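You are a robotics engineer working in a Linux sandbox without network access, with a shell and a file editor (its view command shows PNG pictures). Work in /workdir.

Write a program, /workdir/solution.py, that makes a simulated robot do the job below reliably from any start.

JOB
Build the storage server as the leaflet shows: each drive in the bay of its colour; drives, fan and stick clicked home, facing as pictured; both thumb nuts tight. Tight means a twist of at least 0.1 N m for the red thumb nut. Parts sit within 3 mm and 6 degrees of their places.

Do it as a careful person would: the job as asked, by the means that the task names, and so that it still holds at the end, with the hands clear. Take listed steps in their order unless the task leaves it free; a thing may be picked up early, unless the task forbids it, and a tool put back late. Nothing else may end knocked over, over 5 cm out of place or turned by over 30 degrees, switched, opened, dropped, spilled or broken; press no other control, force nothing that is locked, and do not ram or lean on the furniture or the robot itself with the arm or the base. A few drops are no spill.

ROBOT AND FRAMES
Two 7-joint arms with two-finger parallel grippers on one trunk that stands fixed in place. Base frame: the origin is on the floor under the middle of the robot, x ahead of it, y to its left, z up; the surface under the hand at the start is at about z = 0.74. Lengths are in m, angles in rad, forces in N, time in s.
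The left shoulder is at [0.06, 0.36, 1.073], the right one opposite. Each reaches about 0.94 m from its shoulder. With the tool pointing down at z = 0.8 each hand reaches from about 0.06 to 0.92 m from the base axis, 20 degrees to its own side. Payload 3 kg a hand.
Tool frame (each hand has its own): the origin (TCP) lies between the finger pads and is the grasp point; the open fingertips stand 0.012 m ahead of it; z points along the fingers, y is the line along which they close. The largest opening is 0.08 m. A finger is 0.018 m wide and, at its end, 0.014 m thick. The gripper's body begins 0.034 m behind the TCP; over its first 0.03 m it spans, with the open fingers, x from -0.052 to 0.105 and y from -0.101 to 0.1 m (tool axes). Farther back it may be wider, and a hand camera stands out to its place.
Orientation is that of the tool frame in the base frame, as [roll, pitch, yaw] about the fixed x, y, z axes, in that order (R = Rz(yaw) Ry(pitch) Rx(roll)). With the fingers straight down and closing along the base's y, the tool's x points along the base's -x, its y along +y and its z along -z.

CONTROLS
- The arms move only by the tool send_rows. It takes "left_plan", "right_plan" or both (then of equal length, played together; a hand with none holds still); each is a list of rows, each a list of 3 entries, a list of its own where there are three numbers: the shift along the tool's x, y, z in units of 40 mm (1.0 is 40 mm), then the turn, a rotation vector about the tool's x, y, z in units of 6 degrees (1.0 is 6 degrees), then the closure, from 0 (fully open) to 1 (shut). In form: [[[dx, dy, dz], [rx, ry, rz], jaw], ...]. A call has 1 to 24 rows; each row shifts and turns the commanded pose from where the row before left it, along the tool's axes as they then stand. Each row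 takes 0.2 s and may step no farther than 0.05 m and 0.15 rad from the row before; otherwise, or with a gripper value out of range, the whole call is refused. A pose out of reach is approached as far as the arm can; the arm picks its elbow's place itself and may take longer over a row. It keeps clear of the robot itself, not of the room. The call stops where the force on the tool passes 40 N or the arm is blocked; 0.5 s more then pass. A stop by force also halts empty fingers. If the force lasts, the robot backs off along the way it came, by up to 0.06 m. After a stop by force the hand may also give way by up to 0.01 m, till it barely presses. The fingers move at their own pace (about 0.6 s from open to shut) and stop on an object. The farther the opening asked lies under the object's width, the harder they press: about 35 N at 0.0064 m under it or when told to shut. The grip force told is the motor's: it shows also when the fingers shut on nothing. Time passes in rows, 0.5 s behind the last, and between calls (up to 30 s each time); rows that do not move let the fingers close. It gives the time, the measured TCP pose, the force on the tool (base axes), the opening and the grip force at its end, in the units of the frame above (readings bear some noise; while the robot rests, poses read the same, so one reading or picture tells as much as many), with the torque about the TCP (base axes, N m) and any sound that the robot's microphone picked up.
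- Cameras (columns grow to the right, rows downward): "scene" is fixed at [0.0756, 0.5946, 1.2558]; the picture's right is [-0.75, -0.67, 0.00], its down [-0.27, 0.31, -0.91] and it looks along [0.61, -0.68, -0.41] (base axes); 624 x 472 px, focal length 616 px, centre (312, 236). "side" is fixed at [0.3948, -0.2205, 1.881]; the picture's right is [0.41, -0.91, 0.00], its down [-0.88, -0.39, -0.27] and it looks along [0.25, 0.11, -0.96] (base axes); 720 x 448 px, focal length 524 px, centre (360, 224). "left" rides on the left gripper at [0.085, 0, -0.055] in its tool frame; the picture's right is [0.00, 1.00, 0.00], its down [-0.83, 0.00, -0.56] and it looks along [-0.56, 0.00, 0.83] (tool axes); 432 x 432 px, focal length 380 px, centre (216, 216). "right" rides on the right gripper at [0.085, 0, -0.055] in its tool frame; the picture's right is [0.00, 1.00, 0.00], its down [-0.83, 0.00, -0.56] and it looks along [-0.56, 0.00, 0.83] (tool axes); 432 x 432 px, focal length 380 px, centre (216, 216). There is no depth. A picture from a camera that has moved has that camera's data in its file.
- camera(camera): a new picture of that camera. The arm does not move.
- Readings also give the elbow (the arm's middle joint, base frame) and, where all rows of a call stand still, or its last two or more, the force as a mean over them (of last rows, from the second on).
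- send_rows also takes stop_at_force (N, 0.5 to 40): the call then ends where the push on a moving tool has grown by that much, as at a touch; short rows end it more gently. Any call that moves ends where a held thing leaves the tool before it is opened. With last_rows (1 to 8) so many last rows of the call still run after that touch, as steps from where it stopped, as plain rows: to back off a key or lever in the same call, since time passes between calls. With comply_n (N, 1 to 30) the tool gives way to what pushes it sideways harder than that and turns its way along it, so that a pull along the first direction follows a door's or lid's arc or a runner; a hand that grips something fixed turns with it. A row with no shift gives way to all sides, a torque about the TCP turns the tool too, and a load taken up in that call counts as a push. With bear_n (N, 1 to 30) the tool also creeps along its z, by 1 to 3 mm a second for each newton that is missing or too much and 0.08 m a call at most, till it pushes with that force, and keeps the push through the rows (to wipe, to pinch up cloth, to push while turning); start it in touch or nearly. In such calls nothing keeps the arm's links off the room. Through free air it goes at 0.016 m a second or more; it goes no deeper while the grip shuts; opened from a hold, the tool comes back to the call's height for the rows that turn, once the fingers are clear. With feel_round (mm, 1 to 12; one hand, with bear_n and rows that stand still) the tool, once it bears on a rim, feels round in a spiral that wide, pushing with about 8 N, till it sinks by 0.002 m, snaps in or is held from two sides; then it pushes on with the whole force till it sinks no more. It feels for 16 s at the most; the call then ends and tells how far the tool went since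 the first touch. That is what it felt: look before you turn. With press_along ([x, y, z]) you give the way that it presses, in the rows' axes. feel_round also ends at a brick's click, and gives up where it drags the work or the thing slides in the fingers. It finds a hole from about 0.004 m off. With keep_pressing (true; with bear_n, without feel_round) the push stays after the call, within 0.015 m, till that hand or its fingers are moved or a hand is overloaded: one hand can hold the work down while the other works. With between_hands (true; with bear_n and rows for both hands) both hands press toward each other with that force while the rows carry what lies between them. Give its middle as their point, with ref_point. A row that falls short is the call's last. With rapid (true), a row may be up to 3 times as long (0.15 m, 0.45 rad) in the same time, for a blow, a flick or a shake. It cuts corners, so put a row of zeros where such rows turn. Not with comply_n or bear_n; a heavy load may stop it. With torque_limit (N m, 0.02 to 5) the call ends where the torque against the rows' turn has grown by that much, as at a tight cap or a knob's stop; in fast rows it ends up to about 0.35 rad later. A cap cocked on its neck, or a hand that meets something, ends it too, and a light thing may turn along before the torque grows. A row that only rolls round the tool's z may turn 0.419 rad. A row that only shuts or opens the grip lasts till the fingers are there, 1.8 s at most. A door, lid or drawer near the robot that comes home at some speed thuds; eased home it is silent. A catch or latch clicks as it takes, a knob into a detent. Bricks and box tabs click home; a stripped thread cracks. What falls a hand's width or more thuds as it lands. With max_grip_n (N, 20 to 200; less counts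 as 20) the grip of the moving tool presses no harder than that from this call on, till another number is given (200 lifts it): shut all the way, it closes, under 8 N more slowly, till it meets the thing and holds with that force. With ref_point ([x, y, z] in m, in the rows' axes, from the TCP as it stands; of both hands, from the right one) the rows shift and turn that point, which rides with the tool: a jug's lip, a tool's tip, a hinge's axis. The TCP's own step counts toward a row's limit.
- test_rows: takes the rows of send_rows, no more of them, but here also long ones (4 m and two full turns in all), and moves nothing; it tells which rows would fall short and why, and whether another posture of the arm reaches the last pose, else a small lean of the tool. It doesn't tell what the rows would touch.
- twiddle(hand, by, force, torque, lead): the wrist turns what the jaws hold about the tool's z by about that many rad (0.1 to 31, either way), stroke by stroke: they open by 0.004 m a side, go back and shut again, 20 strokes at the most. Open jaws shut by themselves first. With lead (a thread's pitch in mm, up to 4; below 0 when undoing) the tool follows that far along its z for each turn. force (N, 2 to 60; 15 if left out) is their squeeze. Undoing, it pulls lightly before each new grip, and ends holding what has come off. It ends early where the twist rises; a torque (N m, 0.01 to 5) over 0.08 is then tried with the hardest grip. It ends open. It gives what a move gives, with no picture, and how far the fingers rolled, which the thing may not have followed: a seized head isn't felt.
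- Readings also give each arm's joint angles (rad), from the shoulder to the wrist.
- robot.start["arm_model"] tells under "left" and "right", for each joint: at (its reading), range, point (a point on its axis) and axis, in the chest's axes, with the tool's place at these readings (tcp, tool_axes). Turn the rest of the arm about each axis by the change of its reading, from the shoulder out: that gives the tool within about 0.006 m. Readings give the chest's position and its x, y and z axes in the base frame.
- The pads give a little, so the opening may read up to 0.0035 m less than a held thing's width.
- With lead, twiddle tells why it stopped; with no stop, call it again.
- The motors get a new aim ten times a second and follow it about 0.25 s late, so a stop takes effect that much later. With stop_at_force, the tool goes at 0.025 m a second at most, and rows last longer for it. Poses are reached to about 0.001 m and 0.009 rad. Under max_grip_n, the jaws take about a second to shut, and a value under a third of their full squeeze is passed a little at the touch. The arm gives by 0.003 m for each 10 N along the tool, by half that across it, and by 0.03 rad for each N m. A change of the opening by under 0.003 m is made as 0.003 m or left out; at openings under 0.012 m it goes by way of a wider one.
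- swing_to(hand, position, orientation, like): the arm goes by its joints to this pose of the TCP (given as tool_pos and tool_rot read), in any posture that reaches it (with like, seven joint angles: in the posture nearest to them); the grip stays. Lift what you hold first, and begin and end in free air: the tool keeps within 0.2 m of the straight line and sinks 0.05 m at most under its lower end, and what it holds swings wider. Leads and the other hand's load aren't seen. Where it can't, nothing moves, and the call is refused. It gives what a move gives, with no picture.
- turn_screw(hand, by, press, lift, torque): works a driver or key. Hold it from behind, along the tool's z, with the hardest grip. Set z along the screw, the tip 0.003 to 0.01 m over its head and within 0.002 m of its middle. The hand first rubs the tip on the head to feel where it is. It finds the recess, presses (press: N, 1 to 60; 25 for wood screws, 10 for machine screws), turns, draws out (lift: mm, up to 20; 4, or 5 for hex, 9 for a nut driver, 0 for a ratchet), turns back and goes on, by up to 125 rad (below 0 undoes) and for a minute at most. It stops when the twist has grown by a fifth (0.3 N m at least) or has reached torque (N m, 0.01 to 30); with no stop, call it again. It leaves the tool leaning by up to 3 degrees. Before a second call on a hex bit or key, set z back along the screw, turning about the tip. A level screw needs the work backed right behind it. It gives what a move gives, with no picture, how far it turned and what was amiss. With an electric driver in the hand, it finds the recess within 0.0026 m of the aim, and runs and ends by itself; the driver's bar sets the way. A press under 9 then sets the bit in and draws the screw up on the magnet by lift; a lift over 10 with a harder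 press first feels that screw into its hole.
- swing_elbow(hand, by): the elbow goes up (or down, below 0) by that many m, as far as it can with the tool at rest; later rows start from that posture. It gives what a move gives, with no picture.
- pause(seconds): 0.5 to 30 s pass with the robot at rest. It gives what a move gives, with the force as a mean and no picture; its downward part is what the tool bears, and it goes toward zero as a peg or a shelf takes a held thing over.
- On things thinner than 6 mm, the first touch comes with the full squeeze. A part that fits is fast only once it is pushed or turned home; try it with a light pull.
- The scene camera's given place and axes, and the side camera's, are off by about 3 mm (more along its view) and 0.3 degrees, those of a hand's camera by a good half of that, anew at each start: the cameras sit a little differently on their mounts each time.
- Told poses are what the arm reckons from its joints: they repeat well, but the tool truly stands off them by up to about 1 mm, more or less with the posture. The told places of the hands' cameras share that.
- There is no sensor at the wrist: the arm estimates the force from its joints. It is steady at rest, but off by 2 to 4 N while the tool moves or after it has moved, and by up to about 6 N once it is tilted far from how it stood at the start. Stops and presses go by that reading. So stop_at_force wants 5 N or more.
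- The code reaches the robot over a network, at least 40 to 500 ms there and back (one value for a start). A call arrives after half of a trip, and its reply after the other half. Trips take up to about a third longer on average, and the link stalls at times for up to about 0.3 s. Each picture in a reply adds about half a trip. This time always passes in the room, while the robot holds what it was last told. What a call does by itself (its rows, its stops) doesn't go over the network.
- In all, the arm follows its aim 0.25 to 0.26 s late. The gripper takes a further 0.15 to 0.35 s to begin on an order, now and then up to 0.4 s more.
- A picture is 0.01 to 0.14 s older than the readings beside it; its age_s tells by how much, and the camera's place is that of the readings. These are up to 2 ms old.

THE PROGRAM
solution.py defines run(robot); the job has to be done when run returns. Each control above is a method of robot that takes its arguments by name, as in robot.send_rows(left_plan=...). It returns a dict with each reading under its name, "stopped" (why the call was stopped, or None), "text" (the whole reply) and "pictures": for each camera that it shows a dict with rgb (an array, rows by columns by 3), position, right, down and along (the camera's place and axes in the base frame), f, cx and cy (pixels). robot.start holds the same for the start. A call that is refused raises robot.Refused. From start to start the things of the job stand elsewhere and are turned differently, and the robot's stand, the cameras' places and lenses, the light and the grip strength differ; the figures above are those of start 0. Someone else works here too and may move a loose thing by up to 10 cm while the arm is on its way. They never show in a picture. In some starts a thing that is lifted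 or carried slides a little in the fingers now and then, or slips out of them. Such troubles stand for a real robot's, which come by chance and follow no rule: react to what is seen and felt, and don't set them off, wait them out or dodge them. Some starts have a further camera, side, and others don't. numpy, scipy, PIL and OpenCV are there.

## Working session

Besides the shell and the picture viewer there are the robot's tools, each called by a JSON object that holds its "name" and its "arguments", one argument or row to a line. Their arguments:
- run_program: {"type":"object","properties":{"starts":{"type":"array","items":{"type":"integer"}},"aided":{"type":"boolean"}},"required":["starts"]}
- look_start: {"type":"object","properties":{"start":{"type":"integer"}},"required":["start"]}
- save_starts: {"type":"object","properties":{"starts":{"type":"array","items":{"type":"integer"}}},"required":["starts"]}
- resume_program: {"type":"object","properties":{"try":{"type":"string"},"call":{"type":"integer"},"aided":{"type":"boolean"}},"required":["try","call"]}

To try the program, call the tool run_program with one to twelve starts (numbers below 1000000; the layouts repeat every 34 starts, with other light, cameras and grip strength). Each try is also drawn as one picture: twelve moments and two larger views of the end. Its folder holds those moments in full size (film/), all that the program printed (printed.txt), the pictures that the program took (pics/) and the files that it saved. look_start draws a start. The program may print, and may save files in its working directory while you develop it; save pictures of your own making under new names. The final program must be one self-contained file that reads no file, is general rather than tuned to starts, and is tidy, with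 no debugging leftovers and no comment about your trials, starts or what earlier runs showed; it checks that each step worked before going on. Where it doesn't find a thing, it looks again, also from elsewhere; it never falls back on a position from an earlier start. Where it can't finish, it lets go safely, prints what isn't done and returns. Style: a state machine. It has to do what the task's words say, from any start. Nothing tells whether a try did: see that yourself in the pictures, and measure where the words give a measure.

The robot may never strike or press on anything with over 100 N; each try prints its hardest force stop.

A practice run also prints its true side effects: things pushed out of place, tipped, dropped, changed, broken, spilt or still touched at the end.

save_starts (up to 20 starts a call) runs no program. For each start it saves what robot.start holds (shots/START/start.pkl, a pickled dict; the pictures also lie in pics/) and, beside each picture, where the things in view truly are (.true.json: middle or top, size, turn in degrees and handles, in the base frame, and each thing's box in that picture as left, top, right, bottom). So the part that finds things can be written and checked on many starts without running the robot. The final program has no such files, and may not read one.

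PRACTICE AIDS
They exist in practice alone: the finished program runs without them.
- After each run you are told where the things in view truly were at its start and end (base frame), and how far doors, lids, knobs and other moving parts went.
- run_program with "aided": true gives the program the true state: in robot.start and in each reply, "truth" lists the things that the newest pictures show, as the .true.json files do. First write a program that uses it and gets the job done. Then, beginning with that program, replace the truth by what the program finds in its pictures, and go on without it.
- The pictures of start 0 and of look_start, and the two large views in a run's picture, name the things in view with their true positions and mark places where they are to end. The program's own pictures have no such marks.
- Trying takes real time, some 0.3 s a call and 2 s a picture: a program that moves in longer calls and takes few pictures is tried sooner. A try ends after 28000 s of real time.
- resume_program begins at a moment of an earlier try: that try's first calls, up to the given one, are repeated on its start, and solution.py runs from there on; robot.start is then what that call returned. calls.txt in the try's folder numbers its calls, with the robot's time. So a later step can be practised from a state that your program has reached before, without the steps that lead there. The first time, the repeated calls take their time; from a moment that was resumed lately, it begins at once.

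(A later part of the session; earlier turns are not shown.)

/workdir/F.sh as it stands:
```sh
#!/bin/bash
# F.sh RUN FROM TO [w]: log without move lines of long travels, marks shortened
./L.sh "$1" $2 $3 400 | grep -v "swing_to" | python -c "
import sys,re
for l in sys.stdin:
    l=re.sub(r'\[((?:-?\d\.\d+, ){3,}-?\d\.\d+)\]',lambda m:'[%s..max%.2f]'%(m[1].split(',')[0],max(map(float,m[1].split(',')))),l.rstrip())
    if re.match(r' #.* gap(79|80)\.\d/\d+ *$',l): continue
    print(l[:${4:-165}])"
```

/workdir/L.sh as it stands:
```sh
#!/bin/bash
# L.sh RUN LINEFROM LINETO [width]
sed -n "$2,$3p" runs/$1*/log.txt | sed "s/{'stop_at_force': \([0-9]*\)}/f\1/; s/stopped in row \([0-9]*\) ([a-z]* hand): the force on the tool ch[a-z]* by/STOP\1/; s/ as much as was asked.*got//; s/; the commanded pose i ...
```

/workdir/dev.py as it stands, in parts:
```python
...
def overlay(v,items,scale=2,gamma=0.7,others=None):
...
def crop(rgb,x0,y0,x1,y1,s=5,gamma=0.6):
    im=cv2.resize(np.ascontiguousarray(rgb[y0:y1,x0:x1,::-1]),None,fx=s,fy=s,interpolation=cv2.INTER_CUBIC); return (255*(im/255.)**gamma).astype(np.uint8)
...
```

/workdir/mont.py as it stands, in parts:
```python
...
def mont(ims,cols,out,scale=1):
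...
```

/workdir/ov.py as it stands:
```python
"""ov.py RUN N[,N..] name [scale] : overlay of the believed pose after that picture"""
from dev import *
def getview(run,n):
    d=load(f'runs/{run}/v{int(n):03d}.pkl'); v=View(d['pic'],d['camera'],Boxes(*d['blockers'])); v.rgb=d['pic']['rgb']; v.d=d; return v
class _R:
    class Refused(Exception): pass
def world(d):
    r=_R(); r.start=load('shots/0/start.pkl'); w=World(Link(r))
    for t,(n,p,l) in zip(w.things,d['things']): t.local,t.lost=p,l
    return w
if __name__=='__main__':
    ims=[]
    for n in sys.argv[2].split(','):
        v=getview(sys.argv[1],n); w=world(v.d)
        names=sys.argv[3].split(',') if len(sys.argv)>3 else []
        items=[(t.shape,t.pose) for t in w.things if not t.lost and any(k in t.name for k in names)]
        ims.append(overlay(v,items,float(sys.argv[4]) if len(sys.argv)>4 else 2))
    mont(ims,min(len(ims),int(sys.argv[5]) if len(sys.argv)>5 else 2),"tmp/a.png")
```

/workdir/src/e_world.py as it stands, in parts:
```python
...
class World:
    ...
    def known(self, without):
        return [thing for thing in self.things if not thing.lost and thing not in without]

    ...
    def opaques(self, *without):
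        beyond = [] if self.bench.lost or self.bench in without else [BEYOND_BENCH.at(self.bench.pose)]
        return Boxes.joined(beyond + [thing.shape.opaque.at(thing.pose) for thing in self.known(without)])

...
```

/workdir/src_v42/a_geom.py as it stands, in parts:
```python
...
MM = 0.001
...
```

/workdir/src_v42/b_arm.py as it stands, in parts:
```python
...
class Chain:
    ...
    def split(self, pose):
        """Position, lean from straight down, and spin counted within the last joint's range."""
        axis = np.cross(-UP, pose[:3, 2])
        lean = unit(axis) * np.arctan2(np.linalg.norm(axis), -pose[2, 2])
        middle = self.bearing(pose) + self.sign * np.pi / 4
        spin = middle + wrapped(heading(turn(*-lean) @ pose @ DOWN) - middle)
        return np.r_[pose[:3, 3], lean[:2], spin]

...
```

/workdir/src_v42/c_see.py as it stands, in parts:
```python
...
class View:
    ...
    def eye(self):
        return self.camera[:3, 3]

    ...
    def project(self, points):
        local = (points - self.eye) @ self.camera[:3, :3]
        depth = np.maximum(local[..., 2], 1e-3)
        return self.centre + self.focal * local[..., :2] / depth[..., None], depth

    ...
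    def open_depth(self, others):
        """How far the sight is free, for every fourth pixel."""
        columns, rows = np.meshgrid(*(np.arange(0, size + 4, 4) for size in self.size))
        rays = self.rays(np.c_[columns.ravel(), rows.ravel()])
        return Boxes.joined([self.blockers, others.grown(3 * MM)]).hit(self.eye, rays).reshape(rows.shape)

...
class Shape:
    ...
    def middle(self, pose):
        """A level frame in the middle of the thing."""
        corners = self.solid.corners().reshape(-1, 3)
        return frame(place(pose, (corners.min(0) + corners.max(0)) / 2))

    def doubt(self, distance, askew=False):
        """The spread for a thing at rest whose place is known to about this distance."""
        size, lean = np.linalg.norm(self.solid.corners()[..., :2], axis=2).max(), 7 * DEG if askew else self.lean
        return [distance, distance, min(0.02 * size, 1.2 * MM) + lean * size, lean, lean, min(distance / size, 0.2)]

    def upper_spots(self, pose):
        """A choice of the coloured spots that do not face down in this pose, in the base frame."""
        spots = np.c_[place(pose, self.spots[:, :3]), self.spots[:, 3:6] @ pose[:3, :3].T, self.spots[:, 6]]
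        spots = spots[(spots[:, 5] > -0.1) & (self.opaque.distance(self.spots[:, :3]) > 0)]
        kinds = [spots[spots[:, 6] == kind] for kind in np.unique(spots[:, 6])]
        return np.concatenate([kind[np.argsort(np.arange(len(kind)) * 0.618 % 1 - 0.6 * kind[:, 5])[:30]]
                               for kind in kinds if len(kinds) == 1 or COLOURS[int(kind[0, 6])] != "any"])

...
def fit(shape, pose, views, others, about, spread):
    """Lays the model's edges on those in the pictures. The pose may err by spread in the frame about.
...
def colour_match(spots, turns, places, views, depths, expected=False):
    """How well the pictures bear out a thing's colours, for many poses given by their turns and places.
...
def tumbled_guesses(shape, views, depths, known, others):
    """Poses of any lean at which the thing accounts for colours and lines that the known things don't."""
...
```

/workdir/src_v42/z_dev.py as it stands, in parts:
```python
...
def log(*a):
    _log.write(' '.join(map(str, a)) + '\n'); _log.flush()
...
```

```bash
cd /workdir; cat > tmp/show.py <<'E'
"""show.py RUN N:x0,y0,x1,y1 ... : crops"""
from ov import *
ims=[]
for a in sys.argv[2:]:
    n,_,box=a.partition(':'); v=getview(sys.argv[1],n)
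    x0,y0,x1,y1=map(int,box.split(',')) if box else (0,0,432,432)
    ims.append(crop(v.rgb,x0,y0,x1,y1,520/(x1-x0),0.8))
mont(ims,min(len(ims),2),'tmp/a.png')
E
PYTHONPATH=$PYTHONPATH:. python tmp/show.py 048_start1111 119 121 137 139
```

```text
(no output)
```

View /workdir/tmp/a.png

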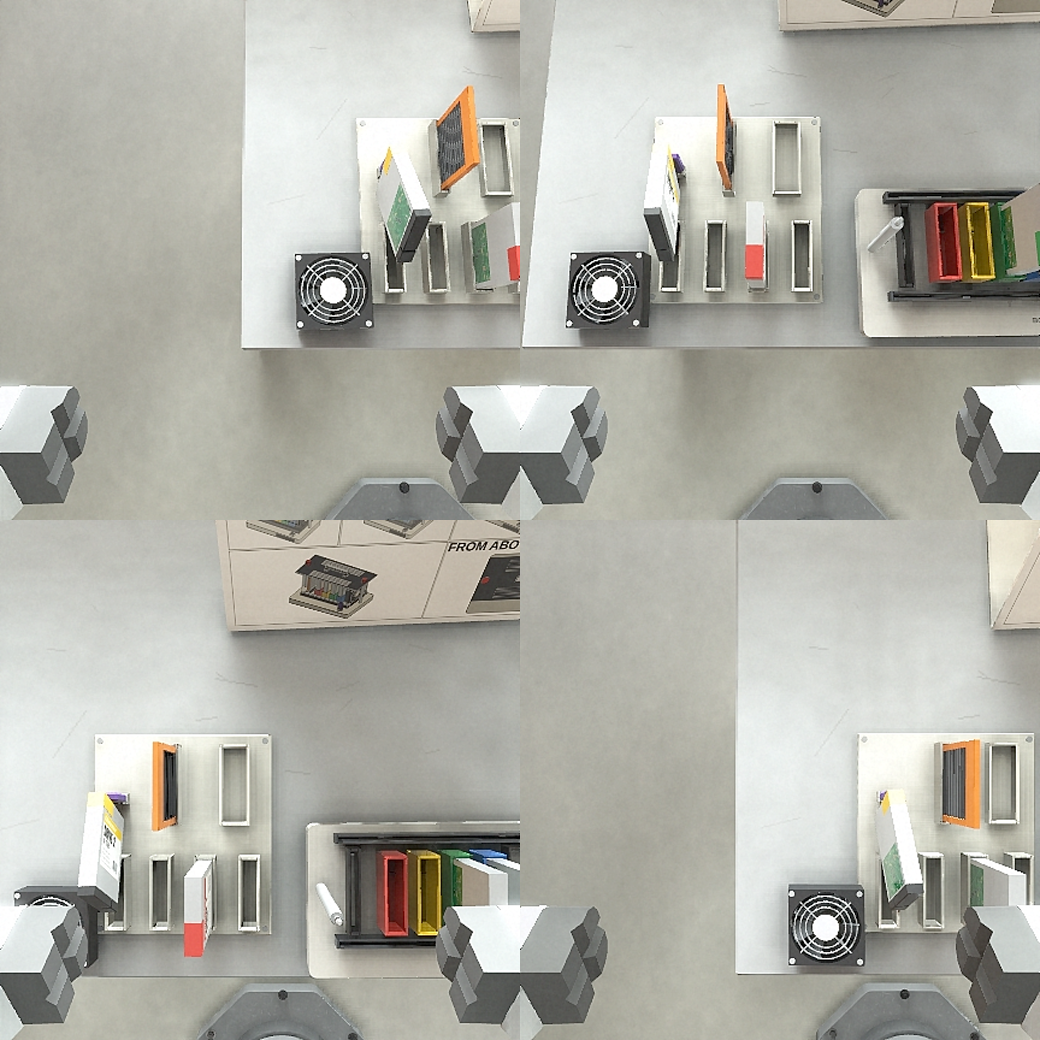

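```bash
cd /workdir; cat t68.py; cat rs.py; cat > tmp/f2.py <<'E'
from ov import *
run='048_start1111'
vs=[getview(run,n) for n in (119,121,126,128,130,132,137,139)]
w=world(vs[-1].d); t=w.drives[2]; t.fallen=True
print(t.name,t.lost)
others=w.opaques(t); depths=[v.open_depth(others) for v in vs]
res=[]
for k in range(3):
    t0=time.time()
    g=tumbled_guesses(t.shape,vs,depths,[(o.shape,o.pose) for o in w.known([t])],others)
    for p in g[:5]:
        q,sh=fit(t.shape,p,vs,others,t.shape.middle(p),t.shape.doubt(5*MM,True))
        like=colour_match(t.shape.upper_spots(q),np.eye(3)[None],np.zeros((1,3)),vs,depths)[0]
        print(k,t.shape.middle(q)[:3,3]*1000,q[:3,2],q[:3,0],round(sh,2),round(like,2)); res.append((sh*like,q))
    print(time.time()-t0)
q=max(res,key=lambda r:r[0])[1]
pickle.dump(q,open('tmp/q.pkl','wb'))
mont([overlay(vs[i],[(t.shape,q)],2.6)[130:900,130:900] for i in (0,1)]+[overlay(vs[i],[(t.shape,q)],2.6)[300:1070,x:x+770] for i,x in ((6,0),(7,350))],2,'tmp/a.png')
E
PYTHONPATH=$PYTHONPATH:. python tmp/f2.py
```

```text
"""t68.py RUN:N ... : crops of the fallen things in the last views, with overlay"""
from rs import *
ims=[]
for a in sys.argv[1:]:
    run,n=a.split(':')[:2]; run=glob.glob(f'runs/{run}*')[0][5:]; fs=sorted(glob.glob(f'runs/{run}/s*.pkl')); n=int(fs[int(n)][-7:-4]) if n[0]=='-' else int(n)
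    b=restore(run,n); w=b.world
    for th in w.things:
        if th.fallen and th.carrier is None and (len(a.split(':'))<3 or a.split(':')[2] in th.name):
            c=th.shape.middle(th.pose)[:3,3]; best=[]
            for f in [f for f in sorted(glob.glob(f'runs/{run}/v*.pkl')) if int(f[-7:-4])<=n][-4:]:
                v=getview(run,f[-7:-4]); px,d=v.project(c); best.append((np.abs(px-[216,180]).max(),f,v,px,d))
            _,f,v,px,d=min(best,key=lambda e:e[0]); r=int(min(0.11*380/d,200)); s=400/(2*r)
            im=overlay(v,[(th.shape,th.pose)],s); x,y=(np.clip(px,r,432-r)*s).astype(int)
            im=cv2.resize(im[max(y-200,0):y+200,max(x-200,0):x+200],(400,400)); cv2.putText(im,f"{run[-4:]} {n} {th.name}",(2,14),0,0.5,(0,0,255),1); ims.append(im)
mont(ims,min(4,len(ims)),'tmp/a.png')
"""restore a Build offline from sNNN.pkl"""
from dev import *
from ov import getview
class R:
    class Refused(Exception): pass
def restore(run,n,start=0):
    s=load(glob.glob(f'runs/{run}*/s{n:03d}.pkl')[0]); r=R(); r.start=s.get('readings') or load(f'shots/{start}/start.pkl')
    b=Build(r); w=b.world
    for th,(local,lost,car) in zip(w.things,s['things']):
        th.gripped,th.local,th.lost,th.carrier=local,local,lost,{None:None,'chassis':w.chassis,'left':w.arms[0],'right':w.arms[1]}[car]
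    for th,f in zip(w.things,s.get('fallen',())): th.fallen,th.origin=f
    for x,d in zip(b.steps,s['done']): x.done=d
    for a,(o,op,wd) in zip(w.arms,s['arms']): a.camera_offset,a.opening,a.width=o,op,wd
    b.aligned=s['aligned']; b.thing=None if s['thing'] is None else w.things[s['thing']]
    return b
def P(T): return f"({T[0,3]*1000:.1f},{T[1,3]*1000:.1f},{(T[2,3]-BENCH_Z)*1000:.1f} h{heading(T)/DEG:.1f} l{np.arccos(np.clip(abs(T[2,2]),0,1))/DEG:.1f})"
yellow drive True
0 [708.79 207.01 799.93] [ 0.89  0.06 -0.45] [ 0.06 -1.   -0.02] 0.57 0.51
0 [652.21 -87.83 774.05] [ 1.    0.04 -0.04] [-0.03 -0.17 -0.98] 0.25 0.07
0 [653.14 -84.2  775.56] [ 1.    0.01 -0.03] [-0.03  0.02 -1.  ] 0.19 0.06
0 [652.9  -95.4  776.78] [1.   0.02 0.01] [ 0.01 -0.14 -0.99] 0.26 0.12
0 [717.83 209.28 821.69] [ 0.93  0.07 -0.36] [-0.1   0.99 -0.09] 0.32 0.56
14.80096960067749
1 [653.03 -72.92 779.79] [ 1.   -0.    0.06] [ 0.06 -0.13 -0.99] 0.27 0.06
1 [652.61 -74.29 776.4 ] [ 1.   -0.    0.05] [ 0.05 -0.05 -1.  ] 0.26 0.06
1 [651.71 -72.84 771.59] [ 1.    0.05 -0.03] [-0.02 -0.18 -0.98] 0.24 0.07
1 [651.1  -72.69 767.97] [ 0.99  0.02 -0.13] [-0.13 -0.19 -0.97] 0.23 0.06
1 [ 651.33 -109.31  784.46] [1.   0.02 0.04] [-0.02 -0.55  0.84] 0.21 0.13
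12.681210994720459
2 [708.78 207.   799.93] [ 0.89  0.06 -0.45] [ 0.06 -1.   -0.03] 0.57 0.51
2 [653.19 -83.98 775.09] [ 1.    0.   -0.04] [-0.04  0.04 -1.  ] 0.19 0.06
2 [650.62 -93.42 769.05] [ 0.96 -0.03 -0.28] [-0.27  0.14 -0.95] 0.29 0.08
2 [652.44 -79.87 776.07] [ 1.    0.   -0.06] [-0.06  0.21 -0.98] 0.22 0.06
2 [652.54 -91.77 773.35] [ 0.98 -0.03 -0.18] [-0.15  0.38 -0.91] 0.22 0.07
12.049180746078491
```

View /workdir/tmp/a.png

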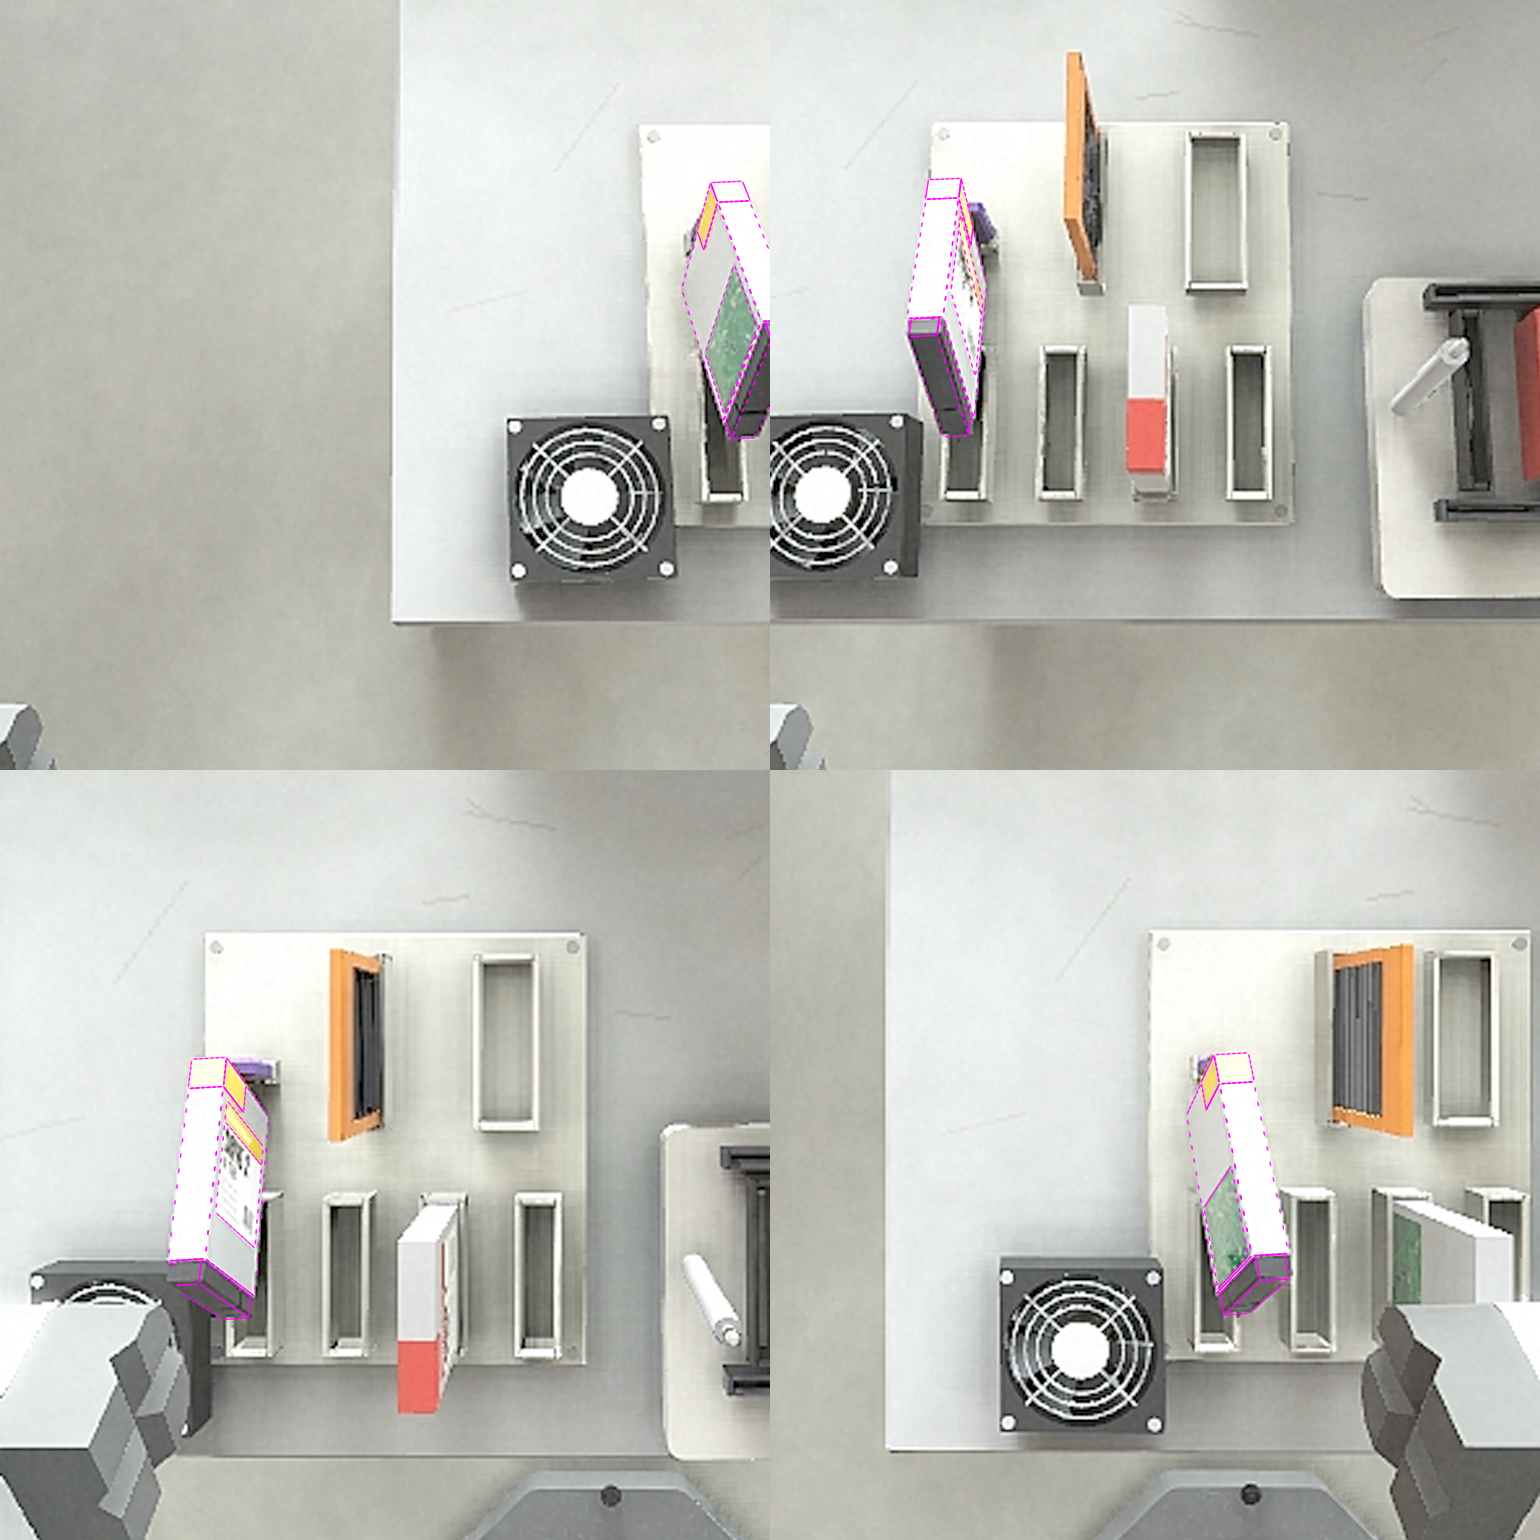

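```bash
cd /workdir; sed -n '/^class Boxes/,$p' src/a_geom.py; grep -n "TROUBLE\|plan fan\|locate fan\|^DRAG" runs/048_start1113/log.txt | cut -c1-200 | head -40
```

```text
class Boxes:
    """Oriented boxes: centres, axes (as columns) and half sizes."""

    def __init__(self, centre=(), axes=(), half=()):
        self.centre = np.reshape(centre, (-1, 3))
        self.axes = np.reshape(axes, (-1, 3, 3))
        self.half = np.reshape(half, (-1, 3))

    @classmethod
    def spanning(cls, spans):
        """Boxes from their x, y and z spans in mm."""
        spans = np.reshape(spans, (-1, 3, 2)) * MM
        return cls(spans.mean(2), [np.eye(3)] * len(spans), np.ptp(spans, axis=2) / 2)

    @classmethod
    def joined(cls, groups):
        groups = [cls(), *groups]
        return cls(*(np.concatenate([getattr(g, key) for g in groups]) for key in ("centre", "axes", "half")))

    def at(self, pose):
        return Boxes(place(pose, self.centre), pose[:3, :3] @ self.axes, self.half)

    def part(self, index):
        return Boxes(self.centre[index], self.axes[index], self.half[index])

    def grown(self, by):
        return Boxes(self.centre, self.axes, np.maximum(self.half + by, 0.1 * MM))

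    def corners(self):
        signs = np.array(list(itertools.product((-1, 1), repeat=3)))
        return self.centre[:, None] + np.einsum("bij,bkj->bki", self.axes, signs * self.half[:, None])

    def distance(self, points):
        """Distance from each point to the nearest box."""
        local = np.einsum("bji,pbj->pbi", self.axes, np.asarray(points)[:, None] - self.centre)
        return np.linalg.norm(np.maximum(np.abs(local) - self.half, 0), axis=2).min(1, initial=1.0)

    def clear_of(self, pose):
        """Whether the pose's origin lies outside all boxes."""
        return self.distance([pose[:3, 3]])[0] > 0

    def hit(self, eye, rays):
        """After how many of its own lengths each ray from the eye meets a box."""
        start = np.float32(np.einsum("bji,bj->ib", self.axes, eye - self.centre))[..., None]
        slope = 1 / (np.float32(self.axes.transpose(2, 0, 1)) @ np.float32(rays.T) + 1e-12)
        middle, half = -start * slope, np.float32(self.half.T)[..., None] * np.abs(slope)
        enter, leave = (middle - half).max(0), (middle + half).min(0)
        return np.where((enter < leave) & (leave > 0), enter, np.inf).min(0, initial=np.inf)

    def gap(self, other):
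        """A lower bound of the distance to other boxes, by separating axes; below 0 they overlap."""
        offset = other.centre[None] - self.centre[:, None]
        radii = np.linalg.norm(self.half, axis=1)[:, None] + np.linalg.norm(other.half, axis=1)
        i, j = np.nonzero(np.linalg.norm(offset, axis=2) - radii < 0.05)
        if not len(i):
            return 0.05
        a, b = self.axes[i].transpose(0, 2, 1), other.axes[j].transpose(0, 2, 1)
        crossed = np.cross(a[:, :, None], b[:, None]).reshape(-1, 9, 3)
        ways = unit(np.concatenate([a, b, crossed, offset[i, j, None]], axis=1))
        reach = (np.abs(ways @ self.axes[i]) @ self.half[i, :, None]
                 + np.abs(ways @ other.axes[j]) @ other.half[j, :, None])
        gaps = (np.abs(ways @ offset[i, j, :, None]) - reach)[..., 0]
        gaps[np.linalg.norm(ways, axis=2) < 0.5] = -1
        return min(0.05, gaps.max(1).min())


def lowest(boxes):
    return boxes.corners()[..., 2].min()
31:      locate fan True [0.0, 0.8] (676.2,-31.8,14.1 h179.2 l89.2) d 3.3s
35:   plan fan relay left cost0.20 tool(647.7,-60.1,24.1 h45.0 l1.1) goalFalse via (680.0,34.5,263.1 h90.0 l45.0) tool(680.0,-13.6,311.2 h180.0 l45.0) 0.3s
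41:      locate fan True [0.87] (675.6,-32.6,14.3 h-119.3 l88.8) d[ 0.3 -0.1  0.9][ 0.2 -0.4 -1.1] 0.1s
44:      locate fan True [0.85] (675.7,-33.4,13.3 h-103.3 l89.6) d[-1.1 -0.7  0.5][-0.   0.8  0.1] 0.1s
52:TROUBLE the fan slipped out
70:      locate fan True [0.82, 0.81, 0.48, 0.28, 0.0, 0.41, 0.0, 0.8] (681.2,-33.8,12.5 h17.3 l89.9) d[-109.7   -0.5   -2.6][2.2 0.5 0.2] 34.7s
72:   plan fan relay left cost0.23 tool(654.2,-63.3,23.1 h47.5 l0.1) goalFalse via (680.0,34.5,263.1 h90.0 l45.0) tool(680.0,-13.6,311.2 h180.0 l45.0) 0.6s
78:      locate fan True [0.87, 0.85, 0.27, 0.32, 0.0, 0.0, 0.0] (681.0,-34.2,14.3 h-113.4 l88.9) d[ 1.8 -0.1  0.4][ 0.2 -1.2 -0.3] 2.3s
81:      locate fan True [0.84, 0.82, 0.23, 0.34, 0.0, 0.18, 0.0] (680.9,-35.0,13.2 h-104.5 l89.6) d[-1.1 -0.4  0.7][0.1 0.7 0.2] 2.4s
90:TROUBLE the left hand missed the fan
94:   plan fan relay left cost0.63 tool(654.0,-64.7,23.5 h47.8 l0.5) goalFalse via (680.0,34.5,263.1 h90.0 l45.0) tool(680.0,-13.6,311.2 h180.0 l45.0) 0.3s
98:      locate fan True [0.32, 0.86, 0.44, 0.41, 0.32, 0.0, 0.0] (696.9,-46.8,14.3 h-126.1 l88.7) d[  1.2 -19.8  -2. ][ 0.5 -0.8  0.1] 2.3s
100:   plan fan relay left cost0.71 tool(670.2,-76.9,24.0 h48.4 l1.3) goalFalse via (680.0,34.5,263.1 h90.0 l45.0) tool(680.0,-13.6,311.2 h180.0 l45.0) 0.3s
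104:      locate fan True [0.89, 0.86, 0.43, 0.33, 0.29, 0.24, 0.0] (696.7,-46.9,14.5 h-109.7 l88.8) d[0.1 0.  0.2][-0.1  0.1 -0.3] 2.4s
107:      locate fan True [0.86, 0.84, 0.3, 0.32, 0.0, 0.25, 0.38] (696.8,-48.0,13.2 h-103.3 l89.6) d[-1.2 -0.8  0.8][0.1 0.8 0.2] 2.7s
129:   plan fan relay right cost0.00 tool(680.4,-14.0,311.2 h179.7 l44.6) goal(849.8,334.4,40.0 h90.0 l90.0) via (694.9,18.2,264.4 h-0.1 l55.2) tool(679.5,35.1,306.7 h-114.3 l55.1) 2.4s
144:   plan fan relay left cost0.00 tool(679.3,35.2,306.5 h-114.7 l55.6) goal(849.8,334.4,40.0 h90.0 l90.0)  0.7s
151:TROUBLE the fan slipped out
169:      locate fan False [0.05, 0.38, 0.44, 0.25, 0.0, 0.37, 0.0, 0.56] (831.6,335.1,72.6 h89.6 l89.9) d[0. 0. 0.][-0.  0.  0.] 13.6s
184:      locate fan False [0.05, 0.33, 0.45, 0.28, 0.0, 0.0, 0.0, 0.5] (831.6,335.1,72.6 h89.6 l89.9) d[0. 0. 0.][-0.  0.  0.] 28.1s
185:TROUBLE not found: fan
201:      locate fan True [0.05, 0.39, 0.52, 0.28, 0.28, 0.0, 0.0, 0.69] (974.0,-221.2,60.4 h-178.8 l73.0) d 15.6s
372:TROUBLE the yellow drive slipped out
491:TROUBLE no way to take the fan
495:TROUBLE no way to take the fan
498:TROUBLE no way to take the fan
501:TROUBLE no way to take the fan
504:TROUBLE no way to take the fan
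507:TROUBLE no way to take the fan
510:TROUBLE no way to take the fan
513:TROUBLE no way to take the fan
516:TROUBLE no way to take the fan
519:TROUBLE no way to take the fan
522:TROUBLE no way to take the fan
525:TROUBLE no way to take the fan
```

```bash
cd /workdir; grep -n "plan boot" runs/048_start1114/log.txt | head -1; n=$(grep -n "plan boot" runs/048_start1114/log.txt | head -1 | cut -d: -f1); ./F.sh '048*1114' $n $((n+75)) 190
```

```text
545:   plan boot stick seat left cost1.53 tool(710.1,305.9,39.2 h-2.7 l32.2) goal(539.6,-115.2,28.6 h-89.4 l0.4)  0.2s
 plan boot stick seat left cost1.53 tool(710.1,305.9,39.2 h-2.7 l32.2) goal(539.6,-115.2,28.6 h-89.4 l0.4)
PICK boot stick
 #324 t1250 l 24 p[486.2 406.9 336. ] F[0.4 0.6 -0.8] gap38.1/0
 #325 t1253 l 7 p[448.5 500.1 379.6] F[1.6 0.4 -0.6] gap38.1/0
 #327 t1260 l 24 p[624. 371. 254.9] F[0.3 2.2 0.1] gap38.1/0
 #328 t1264 l 13 p[711.4 306.9 192.1] F[0.8 3.3 1. ] gap38.1/0
 locate boot stick True [0.53] (710.2,304.9,4.1 h-90.7 l0.5) d[-0.3 0.6 -0.1][0.7 1.7 3.3]
 #330 t1270 l 14 f10 p[709.8 306.2 79.7] F[0.6 1. 0.1] gap38.1/0
 locate boot stick True [0.62] (710.8,304.9,4.1 h-89.8 l1.0) d[-0.1 0.7 0. ][1.2 0.6 0.9]
 #332 t1274 l 7 f10 p[709.6 304.8 39.4] F[-0.1 0.9 -0.8] gap38.1/0
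 #333 t1276 l 2 p[709.6 304.8 39.5] F[-0.2 1.2 -0.7] gap18.0/21
 #334 t1278 l 8 f25 p[709.8 304.7 50.8] F[0.3 1.2 -1.8] gap18.0/23
CARRY boot stick
 #335 t1284 l 24 p[735.2 136.4 124.5] F[0.9 0.5 -0.4] gap18.0/22
 #336 t1289 l 24 p[670.5 -58. 191.5] F[1.8 1.9 -1.4] gap18.0/22
 #337 t1293 l 12 p[546.2 -102.5 192.2] F[1.3 1.6 -1.1] gap18.0/22
 #338 t1297 l 8 f12 p[526. -115. 120.4] F[1.5 0.8 0.9] gap18.0/22
 gauge boot stick 0.57 (525.7,-115.2,84.2 h-89.7 l1.4) d[-0.2 -1.4 -0.5][-1.2 0.3 -0.1]
 refine chassis 0.76 (618.3,-29.7,0.7 h-89.3 l0.3) d[0.2 0.7 0.6][0. 0. 0.1]
 #340 t1301 l 7 f8 p[539.9 -114.5 79.7] F[1.3 2.1 -0.9] gap18.0/22
INSERT boot stick
 #341 t1304 l 11 f9 p[540.3 -116.1 71.3] F[1. 3.3 -1.5] gap18.0/23 STOP10
 #342 t1321 l 2 {'bear_n': 8, 'feel_round': 5} p[535.3 -114.2 65.7] F[-1. 1.5 9. ] gap18.0/22 the left tool went since the first touch: [-0.0047, 0.0017, -0.0039]
TROUBLE the boot stick did not reach its place
RECOVER boot stick
 #343 t1324 l 13 p[536.2 -113.8 205.1] F[0.2 -0.2 -1.7] gap18.0/22
CHOOSE
 plan boot stick seat left cost0.00 tool(536.2,-113.8,205.1 h0.7 l34.2) goal(540.5,-115.6,29.2 h-89.3 l0.3)
CARRY boot stick
 #344 t1329 l 8 f12 p[528. -115.6 121.5] F[1.7 1.6 -0.7] gap18.0/22
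 gauge boot stick 0.55 (529.1,-116.3,86.2 h-89.5 l0.0) d[0.1 0.8 0.4][0.2 -0.3 -0.1]
 refine chassis 0.79 (617.9,-29.5,1.1 h-89.5 l0.4) d[-0.1 -0.4 0.4][0. 0.3 -0.2]
 #346 t1333 l 6 f8 p[538.4 -114.8 78.5] F[0.3 0.9 -0.2] gap18.0/22
INSERT boot stick
 #347 t1336 l 11 f9 p[540. -115.6 71.3] F[1.3 0.5 -0.5] gap18.0/23 STOP10
 #348 t1341 l 2 {'bear_n': 8, 'feel_round': 5} p[544.2 -113.1 61.3] F[1.1 1.3 0.1] gap18.0/22 the left tool went since the first touch: [0.0043, 0.0024, -0.0101] | stopped in row 2 (left han
TROUBLE the boot stick did not reach its place
RECOVER boot stick
 #349 t1345 l 13 p[544.3 -112.6 210.7] F[0.6 2. -1.5] gap18.0/22
CHOOSE
 plan boot stick seat left cost0.00 tool(544.3,-112.6,210.7 h0.5 l33.6) goal(539.8,-115.3,29.2 h-89.5 l0.4)
CARRY boot stick
 #350 t1350 l 10 f12 p[525.6 -115.7 120.9] F[1.4 0.7 -0.4] gap18.0/22
 gauge boot stick 0.53 (526.3,-115.8,85.4 h-89.5 l0.0) d[-0.1 -0.6 0. ][-0.5 0.1 -0. ]
 refine chassis 0.8 (617.9,-29.4,1.2 h-89.4 l0.4) d[-0.1 0. 0.1][0. 0. 0.1]
 #352 t1354 l 7 f8 p[538.9 -115. 78.9] F[0.2 0.9 -0.9] gap18.0/22
INSERT boot stick
 #353 t1357 l 11 f9 p[540. -115.8 70.7] F[0.6 1.6 -0.2] gap18.0/22 STOP10
 #354 t1364 l 2 {'bear_n': 8, 'feel_round': 5} p[545.2 -112.7 60.5] F[2.2 0.7 -1. ] gap18.0/22 the left tool went since the first touch: [0.005, 0.0031, -0.0099] | stopped in row 2 (left han
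TROUBLE the boot stick did not reach its place
RECOVER boot stick
 #355 t1367 l 13 p[545.2 -113.4 210.3] F[1.5 0.8 -1.1] gap18.0/22
CHOOSE
 plan boot stick seat left cost0.00 tool(545.2,-113.4,210.3 h0.6 l34.4) goal(539.9,-115.3,29.2 h-89.4 l0.4)
CARRY boot stick
 #356 t1373 l 10 f12 p[526.5 -115.3 121.3] F[1.6 2.3 0.3] gap18.0/22
 gauge boot stick 0.51 (527.9,-115.7,86.1 h-89.5 l0.0) d[-0.1 0.5 0.2][0.9 0.2 -0. ]
 refine chassis 0.78 (617.8,-29.4,1.2 h-89.5 l0.5) d[-0.1 -0.1 -0. ][-0. 0. -0.]
 #358 t1376 l 7 f8 p[538.5 -115.2 78. ] F[1.6 1.9 -0.2] gap18.0/22
INSERT boot stick
 #359 t1379 l 11 f9 p[539.5 -115.7 69.4] F[1.6 1.6 -0.1] gap18.0/23 STOP10
 #360 t1384 l 17 f34 p[540. -116.3 67.6] F[-2.9 5.3 25. ] gap18.0/23
 #361 t1386 l 2 p[540.1 -116.1 67.4] F[1. 0.8 0. ] gap22.0/0
 #362 t1389 l 12 p[541.4 -115.7 178.6] F[1. 1.8 -1.5] gap22.0/0
PRESS boot stick
 #363 t1394 l 24 p[482.8 277.8 310.8] F[1.3 1. -1.5] gap0.0/22
 #364 t1398 l 13 p[449.4 500.8 378.5] F[-0.9 1.2 -0.6] gap0.0/21
 #366 t1409 l 24 p[508.5 88.6 253.5] F[0.5 2.6 0. ] gap0.0/21
```

```bash
cd /workdir; ./F.sh '048*1114' 621 680 170; python ov.py 048_start1114 339,357 "stick,chassis" 2 2
```

```text
 #367 t1412 l 12 p[537.9 -117.1 190.3] F[0.7 0.8 -0.6] gap0.0/22
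 #368 t1417 l 11 f8 p[541.3 -115.3 92.4] F[0.9 1.4 0. ] gap0.0/22
 #369 t1423 l 24 f34 p[539.7 -116.8 81.3] F[-4.5 5.8 21.1] gap0.0/21
 #370 t1424 l 1 f34 p[540.1 -116.8 81.3] F[-5.1 6.9 21.5] gap0.0/22
 #371 t1426 l 8 f40 p[540.7 -117.6 83.2] F[-0.9 3.3 4.1] gap9.8/0 stopped in row 8 (left hand): the force on the tool passed its limit at 45 N (the readings are from afte
 #372 t1429 l 11 p[541.5 -116.6 187.2] F[0.7 0.9 -0.2] gap0.0/0
CHECK boot stick
 refine chassis 0.64 (618.0,-29.3,0.8 h-89.3 l0.3) d[-0.1 0.2 -0.4][0.1 -0.2 0.1]
 locate boot stick True [0.49..max0.52] (529.4,-123.1,30.0 h-176.1 l18.4) d[7.6 -10.8 1. ][-13.6 -14.7 -86. ]
TROUBLE the boot stick is not home
RECOVER boot stick
CHOOSE
 plan boot stick relay right cost3.69 tool(531.4,-122.9,57.8 h-176.1 l26.6) goal(718.6,-261.9,9.1 h90.0 l90.0)
PICK boot stick
 #374 t1449 l 24 p[483.2 278.2 311.7] F[1.6 0.5 -1.3] gap0.0/0
 #375 t1453 l 13 p[450.3 500.6 380.4] F[1. 0.9 -2. ] gap0.0/0
 #376 t1457 r 15 p[530.7 -122.7 189.7] F[-0.3 0. 1. ] gap29.0/0
 locate boot stick True [0.22..max0.46] (521.2,-116.9,29.2 h-179.7 l2.8) d[7.1 -6.7 -3.2][0.1 15.7 -3.6]
CHOOSE
DRAG boot stick
 #378 t1481 r 16 p[449.6 -499.6 379.5] F[0. -0.2 -0.8] gap29.0/0
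 #379 t1487 l 24 p[498.3 89.4 252.6] F[-0.7 3.1 -0.9] gap0.0/0
 #380 t1490 l 12 p[523. -116.7 189.2] F[0. 2.9 -0.1] gap0.0/0
 #381 t1498 l 17 f8 p[522.4 -116.8 92.6] F[0.5 0.2 -1.6] gap0.0/0
 #382 t1501 l 8 f6 p[522.1 -117. 78. ] F[0.1 0.9 0.8] gap0.0/0
 #383 t1504 l 10 f25 p[543.3 -82.3 75. ] F[0.9 0.7 -1.5] gap0.0/0
 #384 t1507 l 13 p[471. -81.6 190.3] F[-0.1 1.3 -2.3] gap0.0/0
 locate boot stick True [0.06..max0.41] (540.2,-112.0,29.0 h-170.3 l1.4) d[2.4 29.8 -0.7][0.1 1.5 9.3]
CHOOSE
DRAG boot stick
 #386 t1529 l 3 p[543.2 -111.7 189.5] F[-0.4 1. -0.1] gap0.0/0
 #387 t1536 l 14 f8 p[545.2 -111.7 92. ] F[0.6 2.2 0.3] gap0.0/0
 #388 t1538 l 9 f6 p[545.2 -112. 77.9] F[1.7 0.9 -0.4] gap0.0/0
 #389 t1541 l 10 f25 p[544.5 -151.3 74.6] F[0.9 3. -0.6] gap0.0/0
 #390 t1545 l 13 p[498.3 -150.3 189.4] F[1.1 1.1 -0.9] gap0.0/0
 locate boot stick True [0.04..max0.52] (545.5,-117.0,29.2 h-88.9 l9.4) d[-11.6 -32.8 0.8][4.8 10.8 80.8]
CHOOSE
 plan boot stick seat left cost1.50 tool(540.3,-119.4,63.8 h-2.3 l41.8) goal(540.2,-115.3,28.9 h-89.3 l0.3)
PICK boot stick
 #392 t1554 l 24 p[464. 289.9 318.1] F[-0.7 1.1 -0.5] gap38.0/0
 #393 t1558 l 11 p[448.3 499.8 378.5] F[-0.3 0.7 -0.5] gap38.0/0
 #394 t1563 l 24 p[508.3 97.7 258.2] F[0.6 1.9 -2.1] gap38.0/0
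 #395 t1567 l 14 p[541.6 -119.8 192. ] F[1.6 2. -1.4] gap38.0/0
 locate boot stick True [0.51..max0.54] (553.5,-117.8,29.9 h-90.6 l32.6) d[0.9 8.1 -0.5][24. -3.2 -0.6]
CHOOSE
 plan boot stick relay right cost0.53 tool(534.7,-118.1,59.4 h-1.3 l32.6) goal(713.8,-274.6,1.0 h-150.0 l27.0)
PICK boot stick
 #397 t1583 l 24 p[481.5 283.6 313.9] F[0.6 0.6 -0.7] gap38.0/0
 #398 t1587 l 13 p[449.6 501.1 379.2] F[1.1 1.1 -0.8] gap38.0/0
 #399 t1592 r 24 p[505.7 -244.9 253.7] F[-0.4 0. -0.2] gap38.0/0
 #400 t1596 r 12 p[533. -117.8 190.7] F[0.2 -0.5 0.5] gap38.0/0
 locate boot stick True [0.66..max0.66] (556.4,-117.5,30.5 h-89.0 l37.5) d[-0.3 2.8 -1. ][4.9 0.4 1.7]
 #402 t1603 r 12 f10 p[535.4 -118.1 98.2] F[-0.4 0.4 1.1] gap38.0/0
```

View /workdir/tmp/a.png

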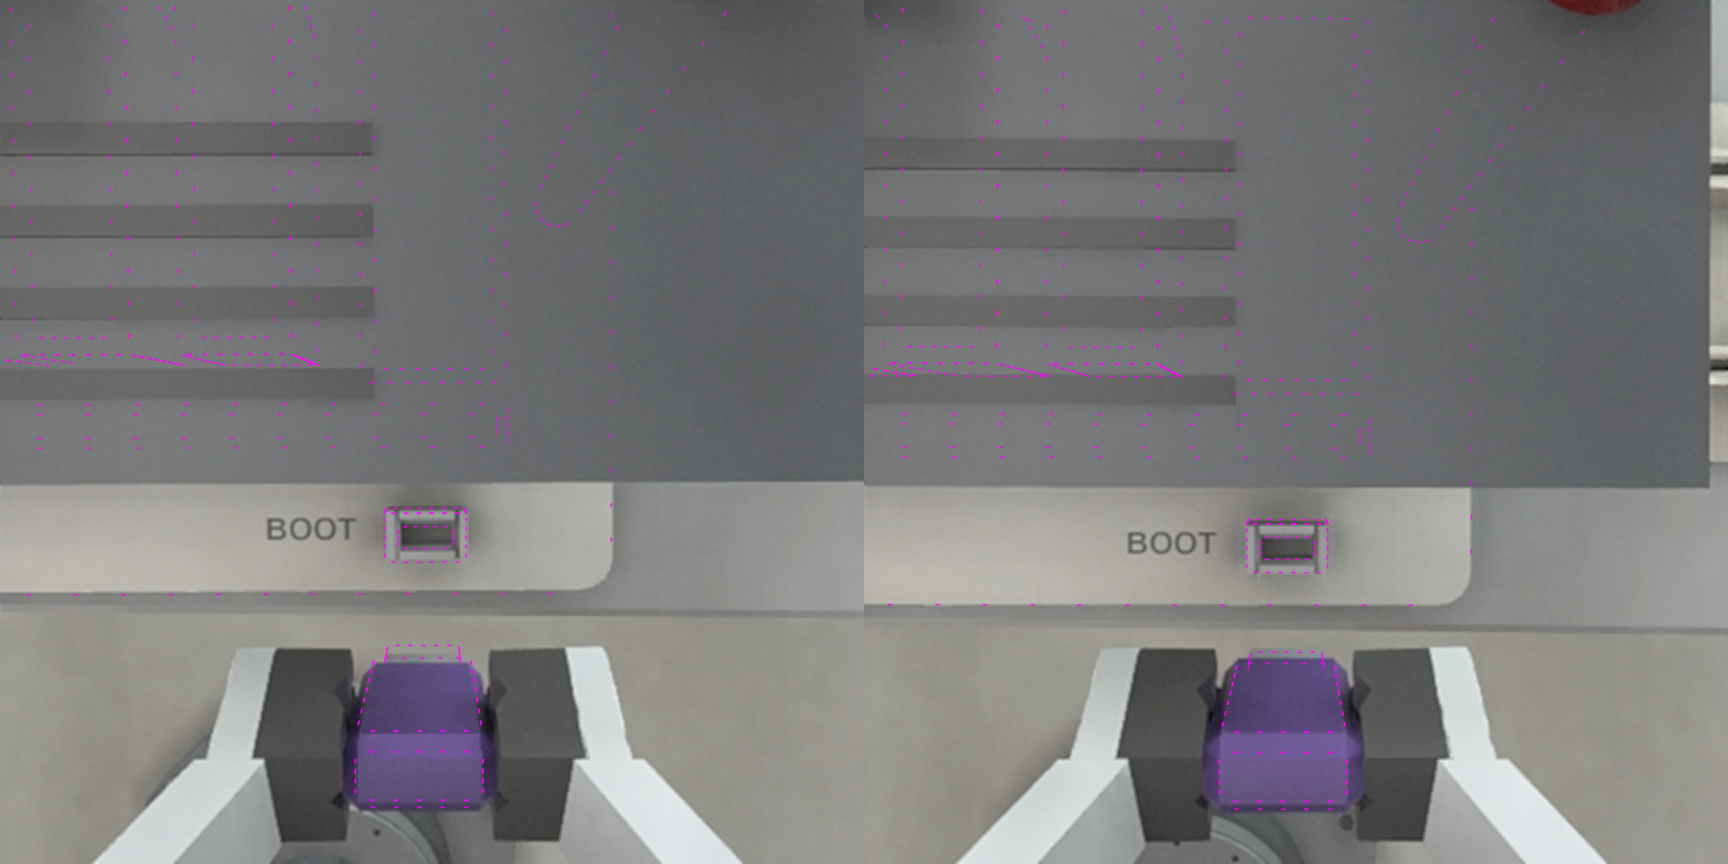

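```bash
cd /workdir; cat > tmp/st.py <<'E'
import glob,re,sys
for f in sorted(glob.glob('runs/04[4-9]*/log.txt')+glob.glob('runs/05*/log.txt')):
    L=open(f).read().split('\n')
    idx=[i for i,l in enumerate(L) if l.startswith('INSERT boot')]
    if not idx: continue
    i=idx[0]
    g=[l for l in L[i-8:i] if 'gauge boot' in l]; pl=[l for l in L[:i] if 'plan boot' in l][-1]
    pic=[l for l in L[i-8:i] if 'picture' in l][-1].split()[0]
    z=re.search(r'p\[(.*?)\]',L[i+1])[1].split()[2]
    fr=re.search(r'first touch: (\[.*?\])',L[i+2])
    print(f[5:18],pic,len(idx),re.search(r'seat (\w)',pl)[1],re.search(r'l(\d+\.\d)\) goal',pl)[1],re.sub(r'\(.*? l',' l',g[-1].split('stick')[1])[:52],'z',z,fr[1] if fr else '', 'click' if 'click' in ' '.join(L[i:i+4]) else '')
E
python tmp/st.py
```

```text
045_start1093 #442 1 l 33.5  0.56   l0.9) d[-0.1 -1.7 -0.8][-1.3  0.2 -0.1] 0.1s z 68.6  
046_start1099 #328 1 l 32.4  0.56   l0.8) d[-0.2 -0.8 -0.3][-0.9  0.2 -0. ] 0.1s z 67.7  
046_start1100 #328 1 l 30.9  0.55   l0.4) d[ 0.2 -0.4 -0.1][-0.9 -0.2  0.1] 0.1s z 68.  
046_start1101 #337 1 l 32.3  0.57   l0.8) d[-0.1 -0.8 -0.2][-1.2  0.1 -0. ] 0.2s z 69.  
046_start1103 #386 1 l 31.1  0.54   l1.6) d[0.1 0.  0.4][-1.4  0.1  0. ] 0.1s z 67.8  
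046_start1105 #347 1 l 31.4  0.61   l0.7) d[-0.1 -1.  -0.4][-1.1  0.2 -0. ] 0.1s z 69.1 [-0.0009, 0.0009, -0.0014] 
046_start1107 #328 1 l 31.7  0.63   l0.0) d[0.1 0.2 0.2][-0.7 -0.1 -0. ] 0.1s z 68.9  
046_start1109 #336 1 l 33.1  0.56   l0.0) d[-0.1 -1.5 -1. ][-0.4  0.1  0. ] 0.1s z 70.9 [0.0012, -0.0002, -0.0045] 
048_start1102 #314 1 l 33.8  0.49   l0.7) d[-0.4 -0.4  0.3][-1.2 -0.1  0. ] 0.1s z 72.5 [0.0005, 0.0, -0.0028] 
048_start1108 #333 1 l 32.7  0.53   l1.4) d[-0.2 -0.9 -0. ][-1.5  0.3 -0. ] 0.1s z 68.4  
048_start1110 #359 1 l 34.2  0.51   l1.7) d[0.1 0.2 0.8][-1.9  0.2 -0.1] 0.1s z 69.2 [-0.0013, 0.0017, -0.0025] 
048_start1112 #340 1 l 29.9  0.6   l0.5) d[ 0.1 -0.3  0.1][-1.4 -0.1  0. ] 0.1s z 68.1  
048_start1114 #339 4 l 32.2  0.57   l1.4) d[-0.2 -1.4 -0.5][-1.2  0.3 -0.1] 0.1s z 71.3 [-0.0047, 0.0017, -0.0039] 
048_start1115 #355 1 l 33.9  0.63   l0.0) d[-0.  -1.5 -0.7][-1.  0.  0.] 0.1s z 68.6  
048_start1116 #490 1 l 31.5  0.57   l2.6) d[-0.1 -2.7 -0.8][-2.5  0.   0. ] 0.1s z 71.2 [-0.0053, 0.001, -0.0038] 
048_start1117 #383 1 l 34.4  0.55   l0.8) d[ 0.2 -1.3 -0.5][-1.3 -0.2 -0.1] 0.1s z 68.9  
048_start1118 #341 1 l 34.9  0.49   l4.1) d[-0.1 -3.8 -0.7][-4.5  0.  -0.1] 0.1s z 68.3  
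```

```bash
cd /workdir; cat > tmp/f3.py <<'E'
from ov import *
ims=[]
for run,n in (('048_start1114',339),('048_start1114',331),('048_start1116',490),('048_start1112',340),('048_start1108',333),('048_start1108',325)):
    v=getview(run,n); nxt=sorted(glob.glob(f'runs/{run}/v*.pkl')); w=world(v.d); t=w.stick
    px,d=v.project(t.shape.middle(t.pose)[:3,3]); r=int(0.028*380/d); x,y=np.clip(px,r,432-r).astype(int)
    ims.append(cv2.resize(crop(v.rgb,x-r,y-r,x+r,y+r,500/(2*r),0.6),(500,500)))
mont(ims,3,'tmp/a.png')
E
ls runs/048_start1108 | grep '^v3[23]' | tr '\n' ' '; PYTHONPATH=$PYTHONPATH:. python tmp/f3.py
```

```text
v322.pkl v324.pkl v326.pkl v333.pkl v339.pkl Traceback (most recent call last):
  File "/workdir/tmp/f3.py", line 4, in <module>
    v=getview(run,n); nxt=sorted(glob.glob(f'runs/{run}/v*.pkl')); w=world(v.d); t=w.stick
  File "/workdir/ov.py", line 4, in getview
    d=load(f'runs/{run}/v{int(n):03d}.pkl'); v=View(d['pic'],d['camera'],Boxes(*d['blockers'])); v.rgb=d['pic']['rgb']; v.d=d; return v
  File "/workdir/dev.py", line 6, in load
    def load(f): return pickle.load(open(f,'rb'))
                                    ~~~~^^^^^^^^
FileNotFoundError: [Errno 2] No such file or directory: 'runs/048_start1108/v325.pkl'
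```

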